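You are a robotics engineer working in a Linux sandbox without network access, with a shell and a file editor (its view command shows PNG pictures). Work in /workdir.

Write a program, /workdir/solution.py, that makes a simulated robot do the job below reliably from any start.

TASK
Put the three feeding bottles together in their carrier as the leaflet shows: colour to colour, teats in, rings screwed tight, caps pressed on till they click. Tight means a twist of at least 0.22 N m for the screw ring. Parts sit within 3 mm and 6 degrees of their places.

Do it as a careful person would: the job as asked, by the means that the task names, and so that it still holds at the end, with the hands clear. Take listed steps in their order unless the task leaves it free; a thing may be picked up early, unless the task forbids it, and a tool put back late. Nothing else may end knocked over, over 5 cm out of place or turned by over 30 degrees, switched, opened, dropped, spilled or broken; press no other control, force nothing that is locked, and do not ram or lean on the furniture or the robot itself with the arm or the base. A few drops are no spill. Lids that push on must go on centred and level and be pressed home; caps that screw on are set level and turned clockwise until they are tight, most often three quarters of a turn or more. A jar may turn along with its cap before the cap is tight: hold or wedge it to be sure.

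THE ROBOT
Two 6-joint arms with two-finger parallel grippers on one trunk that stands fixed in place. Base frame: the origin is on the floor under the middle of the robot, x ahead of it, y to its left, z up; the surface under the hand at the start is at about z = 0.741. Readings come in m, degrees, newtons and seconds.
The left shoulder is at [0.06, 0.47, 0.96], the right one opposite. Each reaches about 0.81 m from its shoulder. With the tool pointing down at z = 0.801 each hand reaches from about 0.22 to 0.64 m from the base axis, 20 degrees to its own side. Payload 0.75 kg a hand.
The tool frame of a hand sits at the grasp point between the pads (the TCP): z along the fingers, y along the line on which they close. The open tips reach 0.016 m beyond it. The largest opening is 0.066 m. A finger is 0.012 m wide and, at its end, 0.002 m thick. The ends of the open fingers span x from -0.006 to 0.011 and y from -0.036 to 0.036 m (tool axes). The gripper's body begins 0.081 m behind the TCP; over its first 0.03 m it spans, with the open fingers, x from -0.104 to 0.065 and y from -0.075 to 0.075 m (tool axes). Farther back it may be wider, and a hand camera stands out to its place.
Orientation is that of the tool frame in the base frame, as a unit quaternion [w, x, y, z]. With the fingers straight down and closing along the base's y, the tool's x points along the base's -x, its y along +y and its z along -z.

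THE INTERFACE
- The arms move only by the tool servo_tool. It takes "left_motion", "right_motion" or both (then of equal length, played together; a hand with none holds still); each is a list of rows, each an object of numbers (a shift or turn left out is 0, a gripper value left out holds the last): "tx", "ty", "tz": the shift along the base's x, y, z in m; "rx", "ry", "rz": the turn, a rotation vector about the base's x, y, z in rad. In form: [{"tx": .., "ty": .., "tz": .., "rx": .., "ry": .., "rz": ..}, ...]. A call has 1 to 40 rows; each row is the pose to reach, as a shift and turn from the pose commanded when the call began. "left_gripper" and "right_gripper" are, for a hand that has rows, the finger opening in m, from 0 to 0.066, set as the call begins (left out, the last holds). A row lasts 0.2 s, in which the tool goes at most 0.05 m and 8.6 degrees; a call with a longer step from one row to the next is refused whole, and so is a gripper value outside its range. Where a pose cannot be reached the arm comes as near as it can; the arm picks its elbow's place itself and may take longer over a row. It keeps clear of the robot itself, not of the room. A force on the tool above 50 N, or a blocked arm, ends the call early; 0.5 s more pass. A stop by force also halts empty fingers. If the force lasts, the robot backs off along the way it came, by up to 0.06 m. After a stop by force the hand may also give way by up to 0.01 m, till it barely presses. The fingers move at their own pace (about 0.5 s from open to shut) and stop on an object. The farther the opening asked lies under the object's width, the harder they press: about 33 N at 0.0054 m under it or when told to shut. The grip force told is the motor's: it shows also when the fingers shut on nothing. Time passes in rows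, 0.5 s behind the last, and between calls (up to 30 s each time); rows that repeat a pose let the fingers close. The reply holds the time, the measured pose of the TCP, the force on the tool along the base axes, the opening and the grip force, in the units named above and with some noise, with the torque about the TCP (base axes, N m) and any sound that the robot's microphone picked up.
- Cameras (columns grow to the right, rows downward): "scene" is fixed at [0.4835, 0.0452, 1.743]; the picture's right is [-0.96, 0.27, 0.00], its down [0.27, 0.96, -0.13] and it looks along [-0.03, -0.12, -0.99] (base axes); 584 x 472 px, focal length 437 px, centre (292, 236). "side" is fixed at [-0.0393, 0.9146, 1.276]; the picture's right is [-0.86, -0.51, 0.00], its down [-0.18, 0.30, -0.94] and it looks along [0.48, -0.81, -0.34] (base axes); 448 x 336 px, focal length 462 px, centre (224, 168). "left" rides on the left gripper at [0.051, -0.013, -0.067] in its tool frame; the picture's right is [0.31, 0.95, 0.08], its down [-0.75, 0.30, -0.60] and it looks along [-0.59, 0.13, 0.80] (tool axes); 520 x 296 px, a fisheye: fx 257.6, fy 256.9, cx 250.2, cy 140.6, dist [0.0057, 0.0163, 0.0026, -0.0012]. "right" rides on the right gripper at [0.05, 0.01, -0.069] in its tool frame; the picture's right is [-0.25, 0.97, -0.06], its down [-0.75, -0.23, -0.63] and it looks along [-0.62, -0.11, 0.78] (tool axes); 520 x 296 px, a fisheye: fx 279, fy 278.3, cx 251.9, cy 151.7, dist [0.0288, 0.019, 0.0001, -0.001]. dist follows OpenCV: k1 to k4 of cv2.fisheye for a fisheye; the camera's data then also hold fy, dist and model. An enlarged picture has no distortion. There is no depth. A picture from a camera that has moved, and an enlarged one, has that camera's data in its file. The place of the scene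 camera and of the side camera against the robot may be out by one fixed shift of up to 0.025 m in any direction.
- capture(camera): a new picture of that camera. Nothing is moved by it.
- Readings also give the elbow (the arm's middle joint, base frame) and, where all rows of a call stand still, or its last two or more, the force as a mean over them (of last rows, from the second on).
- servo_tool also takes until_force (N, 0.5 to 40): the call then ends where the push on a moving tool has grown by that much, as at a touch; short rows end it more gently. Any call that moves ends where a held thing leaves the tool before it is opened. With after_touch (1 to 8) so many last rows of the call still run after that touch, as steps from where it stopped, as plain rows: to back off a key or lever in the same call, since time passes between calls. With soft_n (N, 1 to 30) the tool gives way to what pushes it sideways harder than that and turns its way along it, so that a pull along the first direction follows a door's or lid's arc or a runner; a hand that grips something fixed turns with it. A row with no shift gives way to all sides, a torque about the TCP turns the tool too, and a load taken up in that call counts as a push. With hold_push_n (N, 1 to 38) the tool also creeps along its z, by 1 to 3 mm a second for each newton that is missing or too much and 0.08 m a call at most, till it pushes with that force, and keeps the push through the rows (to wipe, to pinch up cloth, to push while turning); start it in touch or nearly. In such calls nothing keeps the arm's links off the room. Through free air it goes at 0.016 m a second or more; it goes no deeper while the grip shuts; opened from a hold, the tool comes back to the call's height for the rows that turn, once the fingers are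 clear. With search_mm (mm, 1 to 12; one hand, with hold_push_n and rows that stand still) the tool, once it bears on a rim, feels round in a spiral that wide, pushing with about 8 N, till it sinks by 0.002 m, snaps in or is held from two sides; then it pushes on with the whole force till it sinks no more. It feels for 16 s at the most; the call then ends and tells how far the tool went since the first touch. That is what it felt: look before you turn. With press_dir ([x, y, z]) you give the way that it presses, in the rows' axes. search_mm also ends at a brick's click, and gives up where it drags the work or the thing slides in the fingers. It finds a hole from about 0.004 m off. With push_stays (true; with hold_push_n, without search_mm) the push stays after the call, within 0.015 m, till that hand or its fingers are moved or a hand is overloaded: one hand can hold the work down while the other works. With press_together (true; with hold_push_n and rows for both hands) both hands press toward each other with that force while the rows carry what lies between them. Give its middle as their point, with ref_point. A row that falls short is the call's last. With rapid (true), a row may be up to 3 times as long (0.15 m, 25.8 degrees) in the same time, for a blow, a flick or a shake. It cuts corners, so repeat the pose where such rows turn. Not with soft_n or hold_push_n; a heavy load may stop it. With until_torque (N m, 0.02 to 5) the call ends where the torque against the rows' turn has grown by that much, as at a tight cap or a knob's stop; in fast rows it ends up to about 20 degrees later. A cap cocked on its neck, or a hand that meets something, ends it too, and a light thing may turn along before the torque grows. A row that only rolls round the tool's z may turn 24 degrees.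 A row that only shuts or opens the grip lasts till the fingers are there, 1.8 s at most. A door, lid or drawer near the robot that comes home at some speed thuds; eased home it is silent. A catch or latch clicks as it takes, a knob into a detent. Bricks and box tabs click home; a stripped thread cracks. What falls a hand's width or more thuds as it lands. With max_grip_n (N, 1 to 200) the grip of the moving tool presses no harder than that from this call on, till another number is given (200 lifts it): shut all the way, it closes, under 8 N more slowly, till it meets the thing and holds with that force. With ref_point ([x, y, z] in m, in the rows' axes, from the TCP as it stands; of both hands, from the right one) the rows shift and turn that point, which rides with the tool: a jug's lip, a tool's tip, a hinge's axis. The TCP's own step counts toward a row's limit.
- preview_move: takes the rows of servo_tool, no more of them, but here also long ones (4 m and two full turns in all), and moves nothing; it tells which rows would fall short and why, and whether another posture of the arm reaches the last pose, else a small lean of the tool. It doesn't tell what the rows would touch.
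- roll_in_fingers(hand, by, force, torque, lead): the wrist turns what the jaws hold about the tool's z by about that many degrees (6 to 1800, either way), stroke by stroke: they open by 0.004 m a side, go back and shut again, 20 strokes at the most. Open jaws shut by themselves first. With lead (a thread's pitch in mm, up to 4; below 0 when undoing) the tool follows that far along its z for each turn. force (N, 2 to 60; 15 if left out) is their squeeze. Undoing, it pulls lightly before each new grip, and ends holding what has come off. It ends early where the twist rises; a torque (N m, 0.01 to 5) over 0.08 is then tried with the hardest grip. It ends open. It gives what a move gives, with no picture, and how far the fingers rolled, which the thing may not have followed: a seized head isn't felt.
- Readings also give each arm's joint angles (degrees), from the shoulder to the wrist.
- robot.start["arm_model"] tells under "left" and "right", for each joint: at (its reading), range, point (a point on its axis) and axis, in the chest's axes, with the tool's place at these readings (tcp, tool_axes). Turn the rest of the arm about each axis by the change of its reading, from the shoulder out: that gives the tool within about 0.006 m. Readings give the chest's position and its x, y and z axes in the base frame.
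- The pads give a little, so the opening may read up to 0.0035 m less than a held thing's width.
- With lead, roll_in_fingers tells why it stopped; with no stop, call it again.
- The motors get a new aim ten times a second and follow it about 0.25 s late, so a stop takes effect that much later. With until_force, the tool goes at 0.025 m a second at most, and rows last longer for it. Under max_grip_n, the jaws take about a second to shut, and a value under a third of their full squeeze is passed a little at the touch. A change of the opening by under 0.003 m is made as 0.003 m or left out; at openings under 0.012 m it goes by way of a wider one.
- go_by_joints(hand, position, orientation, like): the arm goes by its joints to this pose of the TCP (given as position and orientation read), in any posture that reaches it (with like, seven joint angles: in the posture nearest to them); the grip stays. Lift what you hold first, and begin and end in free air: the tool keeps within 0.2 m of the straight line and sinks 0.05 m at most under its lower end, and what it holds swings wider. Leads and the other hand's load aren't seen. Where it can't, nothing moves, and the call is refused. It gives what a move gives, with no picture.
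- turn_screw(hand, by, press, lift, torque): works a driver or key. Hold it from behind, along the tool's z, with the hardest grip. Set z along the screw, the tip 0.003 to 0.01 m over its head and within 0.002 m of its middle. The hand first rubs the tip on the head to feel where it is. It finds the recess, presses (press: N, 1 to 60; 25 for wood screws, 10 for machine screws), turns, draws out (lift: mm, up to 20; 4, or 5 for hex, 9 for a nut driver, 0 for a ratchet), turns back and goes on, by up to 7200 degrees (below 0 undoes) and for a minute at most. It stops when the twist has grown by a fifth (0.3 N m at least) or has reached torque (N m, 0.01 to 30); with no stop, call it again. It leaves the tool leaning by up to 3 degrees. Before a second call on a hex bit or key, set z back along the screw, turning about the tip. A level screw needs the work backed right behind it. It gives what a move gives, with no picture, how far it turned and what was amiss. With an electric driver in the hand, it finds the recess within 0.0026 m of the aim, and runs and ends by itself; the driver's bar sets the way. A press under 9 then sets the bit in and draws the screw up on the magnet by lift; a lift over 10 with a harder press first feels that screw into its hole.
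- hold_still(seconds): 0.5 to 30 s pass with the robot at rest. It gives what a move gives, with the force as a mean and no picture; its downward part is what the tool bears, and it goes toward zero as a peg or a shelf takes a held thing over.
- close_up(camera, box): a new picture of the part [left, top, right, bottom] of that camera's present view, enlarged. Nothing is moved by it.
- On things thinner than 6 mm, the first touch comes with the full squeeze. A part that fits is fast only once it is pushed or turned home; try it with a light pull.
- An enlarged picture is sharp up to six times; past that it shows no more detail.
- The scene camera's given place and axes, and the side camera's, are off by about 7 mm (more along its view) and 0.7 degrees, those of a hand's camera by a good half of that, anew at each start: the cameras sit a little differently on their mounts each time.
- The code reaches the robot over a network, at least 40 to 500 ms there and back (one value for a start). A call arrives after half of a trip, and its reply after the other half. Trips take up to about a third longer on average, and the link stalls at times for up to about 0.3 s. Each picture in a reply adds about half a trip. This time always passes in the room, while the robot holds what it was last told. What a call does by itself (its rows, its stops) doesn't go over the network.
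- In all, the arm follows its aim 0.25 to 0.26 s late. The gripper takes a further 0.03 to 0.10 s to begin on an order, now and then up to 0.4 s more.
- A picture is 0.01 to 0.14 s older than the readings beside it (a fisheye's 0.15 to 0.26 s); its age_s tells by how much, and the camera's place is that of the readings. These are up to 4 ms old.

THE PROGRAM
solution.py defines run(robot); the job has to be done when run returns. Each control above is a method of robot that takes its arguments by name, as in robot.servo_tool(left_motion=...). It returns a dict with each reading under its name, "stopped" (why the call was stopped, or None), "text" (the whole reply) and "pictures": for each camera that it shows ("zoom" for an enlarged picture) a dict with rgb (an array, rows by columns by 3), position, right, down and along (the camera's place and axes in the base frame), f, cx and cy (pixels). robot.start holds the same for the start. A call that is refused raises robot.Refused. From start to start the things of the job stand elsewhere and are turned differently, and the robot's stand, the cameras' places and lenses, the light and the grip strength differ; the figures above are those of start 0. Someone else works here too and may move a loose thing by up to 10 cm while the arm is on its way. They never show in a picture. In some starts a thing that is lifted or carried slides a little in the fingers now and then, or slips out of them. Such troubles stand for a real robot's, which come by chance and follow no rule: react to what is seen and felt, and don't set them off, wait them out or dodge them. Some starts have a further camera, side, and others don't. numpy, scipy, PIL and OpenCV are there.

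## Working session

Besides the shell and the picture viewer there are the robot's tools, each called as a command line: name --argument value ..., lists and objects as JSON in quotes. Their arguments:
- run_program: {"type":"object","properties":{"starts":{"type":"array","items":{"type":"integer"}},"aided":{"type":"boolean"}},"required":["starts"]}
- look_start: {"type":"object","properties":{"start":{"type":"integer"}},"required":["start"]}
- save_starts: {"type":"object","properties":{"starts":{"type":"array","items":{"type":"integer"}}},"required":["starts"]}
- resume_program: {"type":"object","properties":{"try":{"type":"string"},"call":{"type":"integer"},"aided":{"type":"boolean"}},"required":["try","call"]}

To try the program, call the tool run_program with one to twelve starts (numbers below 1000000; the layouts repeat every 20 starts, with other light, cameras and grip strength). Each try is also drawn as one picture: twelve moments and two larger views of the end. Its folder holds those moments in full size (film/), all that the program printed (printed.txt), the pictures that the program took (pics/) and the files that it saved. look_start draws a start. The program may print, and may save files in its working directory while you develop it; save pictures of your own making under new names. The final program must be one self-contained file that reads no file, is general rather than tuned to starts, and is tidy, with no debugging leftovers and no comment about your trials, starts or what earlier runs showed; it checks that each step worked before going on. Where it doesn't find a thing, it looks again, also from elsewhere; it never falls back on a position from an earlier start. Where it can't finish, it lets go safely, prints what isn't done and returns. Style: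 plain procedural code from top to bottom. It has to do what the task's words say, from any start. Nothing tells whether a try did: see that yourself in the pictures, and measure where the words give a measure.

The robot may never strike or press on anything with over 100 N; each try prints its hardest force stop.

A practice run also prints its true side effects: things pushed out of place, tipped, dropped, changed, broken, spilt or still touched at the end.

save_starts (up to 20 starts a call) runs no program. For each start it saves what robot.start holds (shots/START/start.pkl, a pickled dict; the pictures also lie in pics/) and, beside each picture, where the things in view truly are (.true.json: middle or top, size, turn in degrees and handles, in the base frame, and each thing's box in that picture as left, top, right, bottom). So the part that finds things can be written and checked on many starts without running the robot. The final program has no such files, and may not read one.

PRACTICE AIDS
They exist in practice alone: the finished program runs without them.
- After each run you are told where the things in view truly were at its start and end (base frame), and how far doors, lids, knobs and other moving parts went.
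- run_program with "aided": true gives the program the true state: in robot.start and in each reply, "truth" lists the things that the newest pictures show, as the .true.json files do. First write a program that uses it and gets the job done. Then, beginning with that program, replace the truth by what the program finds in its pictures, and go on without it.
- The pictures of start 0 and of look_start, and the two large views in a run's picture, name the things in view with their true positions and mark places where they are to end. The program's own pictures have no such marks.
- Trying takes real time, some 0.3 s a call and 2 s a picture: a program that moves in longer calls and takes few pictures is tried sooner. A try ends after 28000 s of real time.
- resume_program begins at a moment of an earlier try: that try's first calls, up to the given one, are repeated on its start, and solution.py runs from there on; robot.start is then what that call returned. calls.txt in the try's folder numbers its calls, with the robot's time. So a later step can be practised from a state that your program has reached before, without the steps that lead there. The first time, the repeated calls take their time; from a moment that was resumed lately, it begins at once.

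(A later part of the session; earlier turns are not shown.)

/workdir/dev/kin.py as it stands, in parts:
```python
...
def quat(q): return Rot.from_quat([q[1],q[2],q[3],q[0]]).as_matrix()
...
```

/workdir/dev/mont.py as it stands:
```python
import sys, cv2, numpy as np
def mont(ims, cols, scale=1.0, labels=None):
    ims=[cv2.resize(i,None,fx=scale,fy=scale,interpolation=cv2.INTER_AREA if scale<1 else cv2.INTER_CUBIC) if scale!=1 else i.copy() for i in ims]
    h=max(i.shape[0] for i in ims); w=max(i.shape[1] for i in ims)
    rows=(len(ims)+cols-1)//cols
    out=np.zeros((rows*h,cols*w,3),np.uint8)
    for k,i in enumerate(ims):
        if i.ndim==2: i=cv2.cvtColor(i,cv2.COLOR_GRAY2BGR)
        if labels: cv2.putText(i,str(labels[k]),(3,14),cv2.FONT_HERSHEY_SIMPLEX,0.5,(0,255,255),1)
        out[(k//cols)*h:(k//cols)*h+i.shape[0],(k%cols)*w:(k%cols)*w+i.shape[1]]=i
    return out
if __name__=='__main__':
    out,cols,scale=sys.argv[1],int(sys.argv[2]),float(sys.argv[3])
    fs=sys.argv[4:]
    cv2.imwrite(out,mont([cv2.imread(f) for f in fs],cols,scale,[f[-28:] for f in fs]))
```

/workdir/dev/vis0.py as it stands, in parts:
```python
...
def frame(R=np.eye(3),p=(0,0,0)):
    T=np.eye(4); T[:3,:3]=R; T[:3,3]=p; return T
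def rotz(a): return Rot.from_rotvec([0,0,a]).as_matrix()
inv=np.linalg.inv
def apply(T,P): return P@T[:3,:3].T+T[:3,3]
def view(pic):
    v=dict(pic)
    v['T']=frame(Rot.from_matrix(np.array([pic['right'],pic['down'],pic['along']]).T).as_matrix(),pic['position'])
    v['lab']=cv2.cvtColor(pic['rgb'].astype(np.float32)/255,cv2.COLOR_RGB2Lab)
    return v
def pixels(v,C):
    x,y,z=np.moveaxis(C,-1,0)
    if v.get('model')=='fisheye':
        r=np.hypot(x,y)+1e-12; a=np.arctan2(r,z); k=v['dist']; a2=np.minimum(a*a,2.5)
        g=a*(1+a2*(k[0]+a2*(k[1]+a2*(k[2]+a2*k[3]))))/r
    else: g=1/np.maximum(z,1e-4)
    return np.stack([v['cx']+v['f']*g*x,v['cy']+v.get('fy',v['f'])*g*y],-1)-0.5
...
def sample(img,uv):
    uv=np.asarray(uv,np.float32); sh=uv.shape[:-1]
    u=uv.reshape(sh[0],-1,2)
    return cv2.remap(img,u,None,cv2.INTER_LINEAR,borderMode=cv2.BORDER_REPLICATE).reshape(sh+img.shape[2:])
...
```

View /workdir/v/a.png

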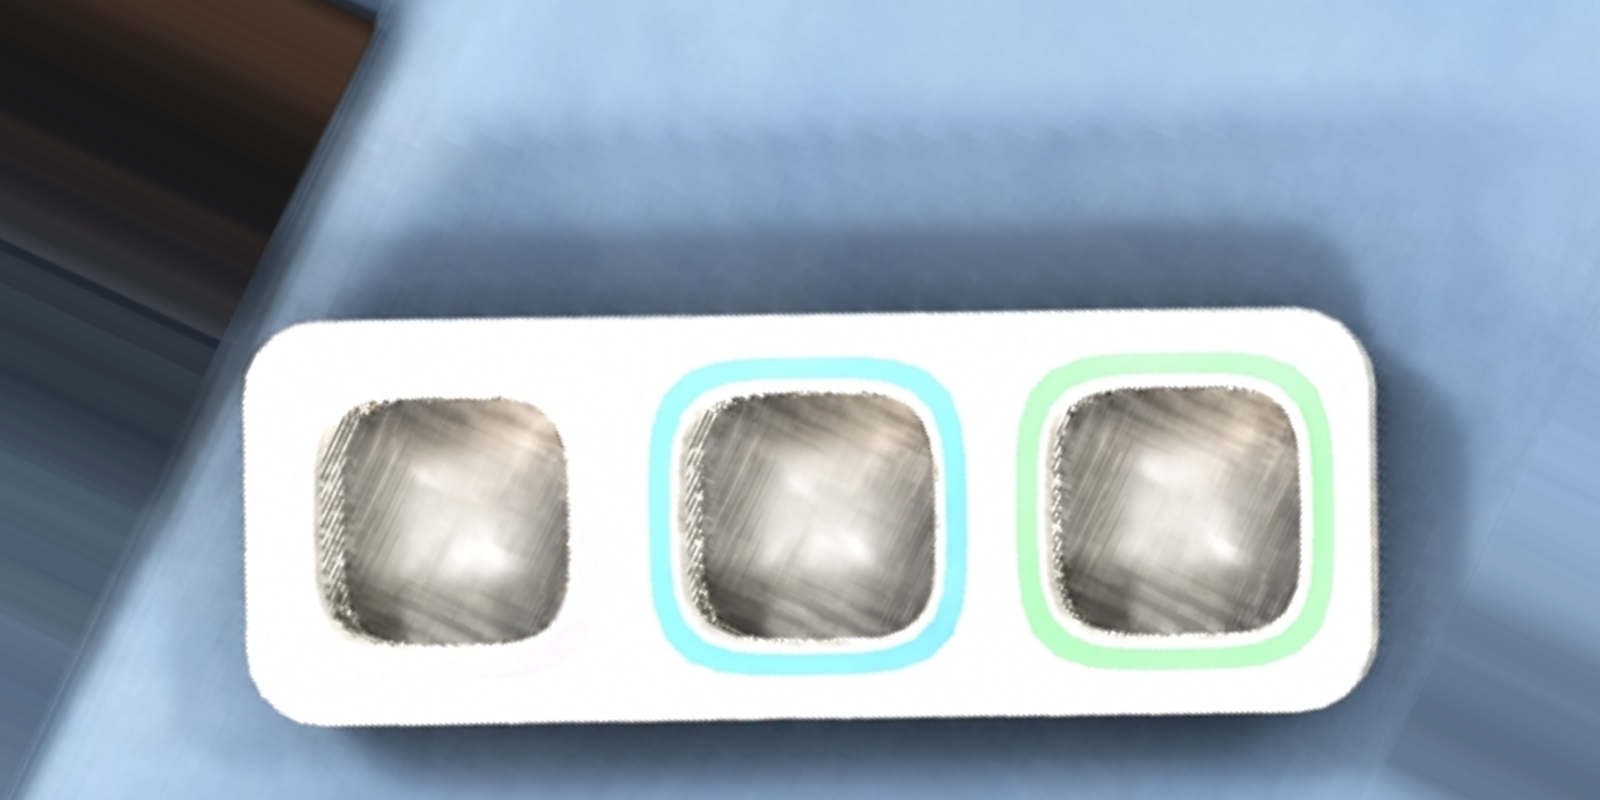

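```bash
cd /workdir; cat >> dev/vis0.py <<'E'

def loop(a,z,n=2,m=48):
    t=(np.arange(m)+.5)*2*np.pi/m; c,s=np.cos(t),np.sin(t)
    r=a/(abs(c)**n+abs(s)**n)**(1/n)
    return np.stack([r*c,r*s,0*t+z],-1)
def rrect(a,b,r,z):
    P=[]
    for k,(sx,sy) in enumerate(((1,1),(-1,1),(-1,-1),(1,-1))):
        t=np.linspace(0,np.pi/2,5)+k*np.pi/2
        P+=list(np.stack([sx*(a-r)+r*np.cos(t),sy*(b-r)+r*np.sin(t),0*t+z],-1))
    Q=[]
    for k in range(20):
        n=1 if k%5<4 else (30 if k%10==4 else 8)
        Q+=list(np.linspace(P[k],P[(k+1)%20],n,endpoint=False))
    return np.array(Q)
def mesh(loops,marks):
    """edges: A,B ends, N1,N2 the normals of the faces beside, mark >0 for drawn edges"""
    V=np.array(loops)/1000; W=np.roll(V,-1,1)
    N=np.cross(W[1:]-V[:-1],V[1:]-W[:-1]); N/=np.linalg.norm(N,axis=-1,keepdims=True)
    up=np.zeros_like(V[:1]); up[...,2]=1
    F=np.concatenate([-up,N,up])
    f=lambda *a:np.concatenate([x.reshape(-1,3) for x in a])
    return dict(A=f(V,V[:-1]),B=f(W,V[1:]),N1=f(F[:-1],N),N2=f(F[1:],np.roll(N,1,1)),mark=np.r_[np.repeat(marks,V.shape[1]),np.zeros(N.shape[0]*N.shape[1],int)])
def lathe(prof):
    rows=[];marks=[]
    for k,p in enumerate(prof):
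        if k:
            q=prof[k-1]; n=int(max(1,round(abs(p[1]-q[1])/3.5)))
            for u in np.arange(1,n)/n: rows.append(np.array(q[:3])*(1-u)+np.array(p[:3])*u); marks.append(0)
        rows.append(np.array(p[:3],float)); marks.append(p[3])
    m=mesh([loop(*r) for r in rows],marks); m['prof']=np.array(rows); return m
def join(ms): return {k:np.concatenate([m[k] for m in ms]) for k in('A','B','N1','N2','mark')}
def decal(L,mark):
    V=L/1000; up=np.tile([0,0,1.],(len(V),1)); return dict(A=V,B=np.roll(V,-1,0),N1=up,N2=up,mark=np.full(len(V),mark))
def carrier_model(p=(78,33.5,28.8,4.5,120,43,15,2)):
    ms=[mesh([rrect(p[4]-d,p[5]-d,p[6]-d,z) for d,z in((0,0),(0,11),(0,22),(0,36-p[7]),(p[7],36))],[0]*5)]
    for k in(-1,0,1):
        ms+=[decal(loop(p[1],36,p[3])+[k*p[0],0,0],2+k),decal(loop(p[2],36,p[3])+[k*p[0],0,0],5+k)]
    return join(ms)
def hidden(P,eye,m):
    pr=m['prof']; top=np.argmax(pr[:,1])+1; pr=pr[:top]
    d=eye-P; d/=np.linalg.norm(d,axis=1)[:,None]
    X=(P[:,None]+d[:,None]*np.linspace(0.002,0.06,24)[None,:,None])*1000
    a=np.interp(X[...,2],pr[:,1],pr[:,0],0,0); n=np.interp(X[...,2],pr[:,1],pr[:,2])
    return ((abs(X[...,0])**n+abs(X[...,1])**n)**(1/n)<a-0.7).any(1)
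def contour(v,m,Tco):
    eye=inv(Tco)[:3,3]; P=(m['A']+m['B'])/2; d=eye-P
    f1=(d*m['N1']).sum(1)>0; f2=(d*m['N2']).sum(1)>0
    sil=f1!=f2; k=np.flatnonzero(sil|((m['mark']>0)&f1&f2))
    if 'prof' in m: k=k[~hidden(P[k],eye,m)]
    a,b=pixels(v,apply(Tco,m['A'][k])),pixels(v,apply(Tco,m['B'][k]))
    t=(b-a)*np.where(f2[k],1,-1)[:,None]; ln=np.linalg.norm(t,axis=1)+1e-9
    uv=pixels(v,apply(Tco,P[k])); H,W=v['rgb'].shape[:2]
    ok=(uv[:,0]>3)&(uv[:,1]>3)&(uv[:,0]<W-4)&(uv[:,1]<H-4)&(ln>0.3*np.median(ln))
    if 'mask' in v: ok&=sample(v['mask'],uv)==0
    nrm=np.stack([-t[:,1],t[:,0]],-1)/ln[:,None]
    return dict(k=k[ok],P=P[k][ok],uv=uv[ok],n=nrm[ok],g=np.where(sil,0,m['mark'])[k][ok],seen=ok.mean())
def field(v,sig):
    key=('f',sig)
    if key not in v:
        im=cv2.GaussianBlur(v['lab']*np.float32([1,1.5,1.5]),(0,0),0.8)
        gx,gy=cv2.Sobel(im,-1,1,0)/8,cv2.Sobel(im,-1,0,1)/8
        xx,yy,xy=(gx*gx).sum(2),(gy*gy).sum(2),(gx*gy).sum(2)
        e=xx+yy; den=cv2.dilate(e,np.ones((3,3)))+6
        v[key]=cv2.GaussianBlur(np.dstack([(xx-yy)/den,2*xy/den]),(0,0),sig)
    return v[key]
def shift_search(v,m,Tco,rng,sig=1.0):
    c=contour(v,m,Tco); g=np.arange(-rng,rng+.1,sig); D=np.stack(np.meshgrid(g,g),-1).reshape(-1,2)
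    f=sample(field(v,sig),c['uv'][None]+D[:,None]); n=c['n']
    sc=(f[...,0]*(n[:,0]**2-n[:,1]**2)+f[...,1]*2*n[:,0]*n[:,1]).mean(1)
    d=D[sc.argmax()]
    C=apply(Tco,c['P']); J=np.stack([(pixels(v,C+np.cross(e*1e-4,C))-c['uv']).ravel()/1e-4 for e in np.eye(3)],-1)
    w=np.linalg.solve(J.T@J+np.eye(3)*1e4,J.T@np.tile(d,len(C)))
    return frame(Rot.from_rotvec(w).as_matrix())@Tco,sc.max()
def edges(v,c,rng):
    s=np.arange(-rng-1,rng+1.01,0.5); n=c['n']; t=np.stack([n[:,1],-n[:,0]],-1)
    uv=c['uv'][:,None]+n[:,None]*s[None,:,None]
    pr=sum(sample(v['lab'],uv+t[:,None]*o) for o in(-1,0,1))/3*np.float32([1,1.5,1.5])
    g=(pr[:,4:]+pr[:,3:-1]-pr[:,1:-3]-pr[:,:-4])/3; s=s[2:-2]
    mag=np.linalg.norm(g,axis=-1)
    pk=(mag[:,1:-1]>=mag[:,2:])&(mag[:,1:-1]>mag[:,:-2])
    sc=np.where(pk,np.sqrt(mag[:,1:-1])*np.exp(-0.5*(s[1:-1]/(0.6*rng))**2),0); j=sc.argmax(1)+1; i=np.arange(len(j))
    a,b,d=mag[i,j-1],mag[i,j],mag[i,j+1]
    return s[j]+0.25*(a-d)/np.minimum(a-2*b+d,-1e-6)*(sc.max(1)>0),(sc.max(1)>0)*b*b/(b*b+9)
def twist(x): return frame(Rot.from_rotvec(x[3:]).as_matrix(),x[:3])
def untwist(T): return np.r_[T[:3,3],Rot.from_matrix(T[:3,:3]).as_rotvec()]
def refine(v,m,Tco,sig,ranges=(6,4,3,2,2),T0=None):
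    T0=Tco if T0 is None else T0; Pi=np.diag(1/np.array(sig)**2)
    for rng in ranges:
        c=contour(v,m,Tco); d,w=edges(v,c,rng)
        J=np.stack([((pixels(v,apply(Tco@twist(e*1e-5),c['P']))-c['uv'])*c['n']).sum(1)/1e-5 for e in np.eye(6)],-1)
        x=np.zeros(6); x0=untwist(inv(Tco)@T0)
        for sc in(rng,rng/2,rng/3,rng/4,rng/4):
            W=w/(1+((d-J@x)/sc)**2)**2
            H=J.T@(J*W[:,None]); x=np.linalg.solve(H+Pi,J.T@(W*d)+Pi@x0)
        Tco=Tco@twist(x)
    c['res']=d-J@x; c['w']=w
    return Tco,H,W.mean(),c
def draw(v,cs,k=2,box=None):
    im=cv2.resize(v['rgb'][...,::-1],None,fx=k,fy=k,interpolation=cv2.INTER_CUBIC)
    for c in cs:
        for p in c['uv']: cv2.circle(im,tuple(np.round(((p+.5)*k-.5)*16).astype(int)),16,(0,0,255),-1,cv2.LINE_AA,4)
    return im
E
cat > dev/a4.py <<'E'
import sys,pickle; sys.path.insert(0,'dev')
from vis0 import *
from kin import *
from mont import mont
np.set_printoptions(precision=2,suppress=True,linewidth=200,floatmode='fixed',sign=' ')
L=pickle.load(open('runs/003_start0/log.pkl','rb'))
s=0.229/0.24; M=carrier_model()
Tw=frame(rotz(np.radians(100)),[0.491,-0.104,0.741])
ims=[];out=[]
for i,(n,kw,r) in enumerate(L):
    if 'left_position' in r: last=r
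    if n!='capture' or kw['camera']=='scene': continue
    h=kw['camera']; v=view(r['pictures'][h])
    v['mask']=cv2.dilate(cv2.morphologyEx((v['lab'][...,0]<16).astype(np.uint8),cv2.MORPH_OPEN,np.ones((3,3))),np.ones((9,9)))
    T=inv(v['T'])@Tw; T[:3,3]/=s
    if contour(v,M,T)['seen']<0.45: continue
    best=None
    for dz in(-0.02,0,0.02):
      for da in (-3,0,3):
        T1,sc=shift_search(v,M,T@twist([0,0,dz,0,0,np.radians(da)]),30,1.5)
        q=refine(v,M,T1,[.05]*3+[.1]*3,(8,6,4,3,2,2))
        if best is None or q[2]>best[2]: best=q
    T2,H,qq,c=best; T2=T2.copy(); T2[:3,3]*=s
    Tc=Tw@inv(T2)
    Tt=frame(quat(last[h+'_orientation']),last[h+'_position'])
    Ttrue=Tc@inv(v['T'])@Tt
    print(i,h,Tt[:3,3],'q %.2f'%qq,'dp',(Ttrue[:3,3]-Tt[:3,3])*1000,'dr(base)',np.degrees(Rot.from_matrix(Ttrue[:3,:3]@Tt[:3,:3].T).as_rotvec()),'dr(tool)',np.degrees(untwist(inv(Tt)@Ttrue)[3:]))
    out.append((i,h,Tc,qq))
    if i>80: ims.append(draw(v,[c]))
cv2.imwrite('v/a.png',mont(ims[::3][:6],2,0.9))
pickle.dump(out,open('dev/a4.pkl','wb'))
E
python3 dev/a4.py
```

```text
4 right [ 0.40 -0.15  0.90] q 0.43 dp [ 7.21 -1.64  5.75] dr(base) [-1.48  3.30  2.41] dr(tool) [ 1.48  3.29 -2.42]
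6 right [ 0.40 -0.15  0.90] q 0.38 dp [ 6.73 -1.91  5.35] dr(base) [-1.41  3.11  2.40] dr(tool) [ 1.40  3.10 -2.42]
9 right [ 0.40 -0.15  0.90] q 0.38 dp [ 6.22 -1.60  5.33] dr(base) [-1.50  2.96  2.30] dr(tool) [ 1.49  2.95 -2.33]
11 right [ 0.40 -0.15  0.90] q 0.42 dp [ 5.64 -3.00 -3.86] dr(base) [-1.04  0.90  2.49] dr(tool) [ 1.03  0.89 -2.50]
40 right [ 0.40 -0.14  0.90] q 0.42 dp [ 7.71 -0.43  5.70] dr(base) [-1.82  3.25  2.21] dr(tool) [ 1.80  3.25 -2.23]
42 right [ 0.40 -0.14  0.90] q 0.41 dp [ 7.88 -1.22  5.75] dr(base) [-1.62  3.30  2.33] dr(tool) [ 1.60  3.29 -2.36]
44 right [ 0.40 -0.14  0.90] q 0.44 dp [ 6.17 -1.98 -2.93] dr(base) [-1.23  1.19  2.35] dr(tool) [ 1.22  1.19 -2.36]
46 right [ 0.40 -0.15  0.90] q 0.44 dp [ 7.64 -1.57  5.11] dr(base) [-1.47  3.25  2.40] dr(tool) [ 1.46  3.24 -2.43]
48 right [ 0.40 -0.15  0.90] q 0.43 dp [ 6.07 -1.87 -2.87] dr(base) [-1.24  1.26  2.30] dr(tool) [ 1.25  1.24 -2.31]
50 right [ 0.40 -0.15  0.89] q 0.45 dp [ 6.65 -1.09  5.24] dr(base) [-1.71  3.23  2.25] dr(tool) [ 1.72  3.20 -2.29]
52 right [ 0.40 -0.15  0.89] q 0.42 dp [ 6.63 -1.27  5.38] dr(base) [-1.60  3.25  2.30] dr(tool) [ 1.62  3.22 -2.33]
54 right [ 0.40 -0.16  0.89] q 0.43 dp [ 6.88 -1.41  5.60] dr(base) [-1.58  3.32  2.31] dr(tool) [ 1.60  3.28 -2.35]
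64 right [ 0.40 -0.15  0.90] q 0.46 dp [ 7.00 -1.52  5.54] dr(base) [-1.58  3.25  2.34] dr(tool) [ 1.62  3.20 -2.38]
66 right [ 0.40 -0.15  0.90] q 0.38 dp [ 5.55 -2.02 -2.72] dr(base) [-1.27  1.23  2.31] dr(tool) [ 1.30  1.19 -2.31]
68 right [ 0.40 -0.15  0.90] q 0.42 dp [ 7.64 -1.33  5.78] dr(base) [-1.56  3.36  2.34] dr(tool) [ 1.57  3.33 -2.37]
70 right [ 0.40 -0.15  0.90] q 0.41 dp [ 6.79 -0.59  4.76] dr(base) [-1.81  3.05  2.11] dr(tool) [ 1.81  3.03 -2.13]
72 right [ 0.40 -0.15  0.90] q 0.42 dp [ 7.38 -1.05  5.30] dr(base) [-1.60  3.29  2.35] dr(tool) [ 1.60  3.27 -2.38]
74 right [ 0.40 -0.15  0.90] q 0.43 dp [ 7.32 -1.63  5.42] dr(base) [-1.51  3.34  2.39] dr(tool) [ 1.49  3.33 -2.41]
76 right [ 0.40 -0.15  0.90] q 0.43 dp [ 7.17 -0.91  5.31] dr(base) [-1.68  3.26  2.28] dr(tool) [ 1.66  3.26 -2.30]
78 right [ 0.40 -0.15  0.89] q 0.47 dp [ 7.05 -1.31  5.38] dr(base) [-1.66  3.27  2.30] dr(tool) [ 1.64  3.27 -2.32]
83 right [ 0.43 -0.12  0.93] q 0.45 dp [ 6.20 -2.54 -3.66] dr(base) [-1.25  0.96  2.30] dr(tool) [ 1.23  0.98 -2.30]
85 right [ 0.43 -0.12  0.86] q 0.47 dp [ 6.14 -2.60 -3.64] dr(base) [-1.25  1.16  2.38] dr(tool) [ 1.24  1.15 -2.39]
87 right [ 0.40 -0.16  0.97] q 0.36 dp [ 7.32 -1.66 -2.45] dr(base) [-1.37  1.40  2.39] dr(tool) [ 1.39  1.38 -2.39]
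89 right [ 0.45 -0.13  0.93] q 0.47 dp [ 5.38  0.72 -3.31] dr(base) [-1.01  1.16  2.29] dr(tool) [-0.08  1.59 -2.25]
91 right [ 0.48 -0.16  0.92] q 0.61 dp [ 1.94  1.74 -3.93] dr(base) [-0.67  1.06  2.32] dr(tool) [-1.09  0.71 -2.30]
93 right [ 0.43 -0.08  0.92] q 0.53 dp [ 5.13 -5.76 -2.90] dr(base) [-1.17  1.42  2.42] dr(tool) [ 1.81  0.08 -2.44]
95 right [ 0.46 -0.08  0.92] q 0.55 dp [ 1.86 -6.51 -4.34] dr(base) [-1.31  1.03  2.27] dr(tool) [ 1.22 -1.09 -2.29]
97 right [ 0.43 -0.13  0.89] q 0.50 dp [ 6.25  1.21 -3.74] dr(base) [-1.75  0.37  2.11] dr(tool) [ 0.21  1.44 -2.34]
101 right [ 0.42 -0.10  0.89] q 0.47 dp [ 8.86 -3.82 -2.52] dr(base) [-2.38  0.40  1.60] dr(tool) [ 1.43  0.37 -2.49]
103 right [ 0.47 -0.09  0.88] q 0.57 dp [ 5.87  0.46 -4.09] dr(base) [-1.56  0.13  2.19] dr(tool) [ 0.31  1.14 -2.42]
105 right [ 0.38 -0.20  0.92] q 0.42 dp [ 5.06  1.86 -4.14] dr(base) [-1.59  0.20  2.19] dr(tool) [ 0.31  1.18 -2.42]
107 right [ 0.42 -0.32  0.92] q 0.37 dp [ 1.04 -1.42 11.27] dr(base) [-2.83  2.20  1.74] dr(tool) [ 2.79  2.20 -1.82]
115 right [ 0.47 -0.36  0.84] q 0.37 dp [ 1.53 -0.62  0.08] dr(base) [-0.74  2.47  2.26] dr(tool) [-1.76  1.93 -2.22]
123 left [ 0.36  0.00  0.94] q 0.46 dp [ 5.00  2.47 -1.88] dr(base) [-0.89  3.83  3.05] dr(tool) [ 2.13  2.89 -3.45]
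125 left [ 0.36  0.00  0.94] q 0.48 dp [  7.06  10.32   4.60] dr(base) [-2.44  5.51  2.36] dr(tool) [ 4.39  3.57 -3.14]
129 left [ 0.36  0.00  0.94] q 0.46 dp [ 12.81   4.42   2.35] dr(base) [-1.53  6.66  2.99] dr(tool) [ 4.06  5.02 -3.73]
131 left [ 0.36  0.00  0.94] q 0.41 dp [ 4.94  2.09 -1.18] dr(base) [-0.90  3.94  3.15] dr(tool) [ 2.17  2.97 -3.57]
133 left [ 0.38 -0.02  0.92] q 0.40 dp [ 5.38  2.37 -2.73] dr(base) [-1.16  3.95  3.08] dr(tool) [ 2.15  2.24 -4.09]
135 left [ 0.42 -0.05  0.90] q 0.49 dp [ 8.59  2.52 -3.81] dr(base) [-1.76  4.13  2.87] dr(tool) [ 1.87  1.32 -4.81]
137 left [ 0.40 -0.04  0.88] q 0.38 dp [ 8.70  4.71 -4.86] dr(base) [-1.68  3.53  3.40] dr(tool) [ 1.14  2.24 -4.53]
139 left [ 0.35 -0.00  0.93] q 0.50 dp [ 4.68 -1.89  5.94] dr(base) [ 0.35  4.64  3.87] dr(tool) [-1.02  4.77 -3.59]
141 left [ 0.36  0.02  0.96] q 0.48 dp [ 4.29  1.54  3.97] dr(base) [-0.47  5.09  2.89] dr(tool) [ 4.57  0.31 -3.67]
143 left [ 0.45  0.16  0.95] q 0.69 dp [-0.11  1.97  7.72] dr(base) [-0.43  2.69  3.46] dr(tool) [ 0.43  2.77 -3.40]
149 left [ 0.50  0.22  0.92] q 0.43 dp [ 3.24  5.89  0.74] dr(base) [-1.42  2.86  3.02] dr(tool) [ 3.05 -0.95 -3.01]
153 left [ 0.46  0.20  0.89] q 0.56 dp [ 7.84  3.41 -5.15] dr(base) [-2.63  3.18  3.47] dr(tool) [ 2.17  1.36 -4.74]
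```

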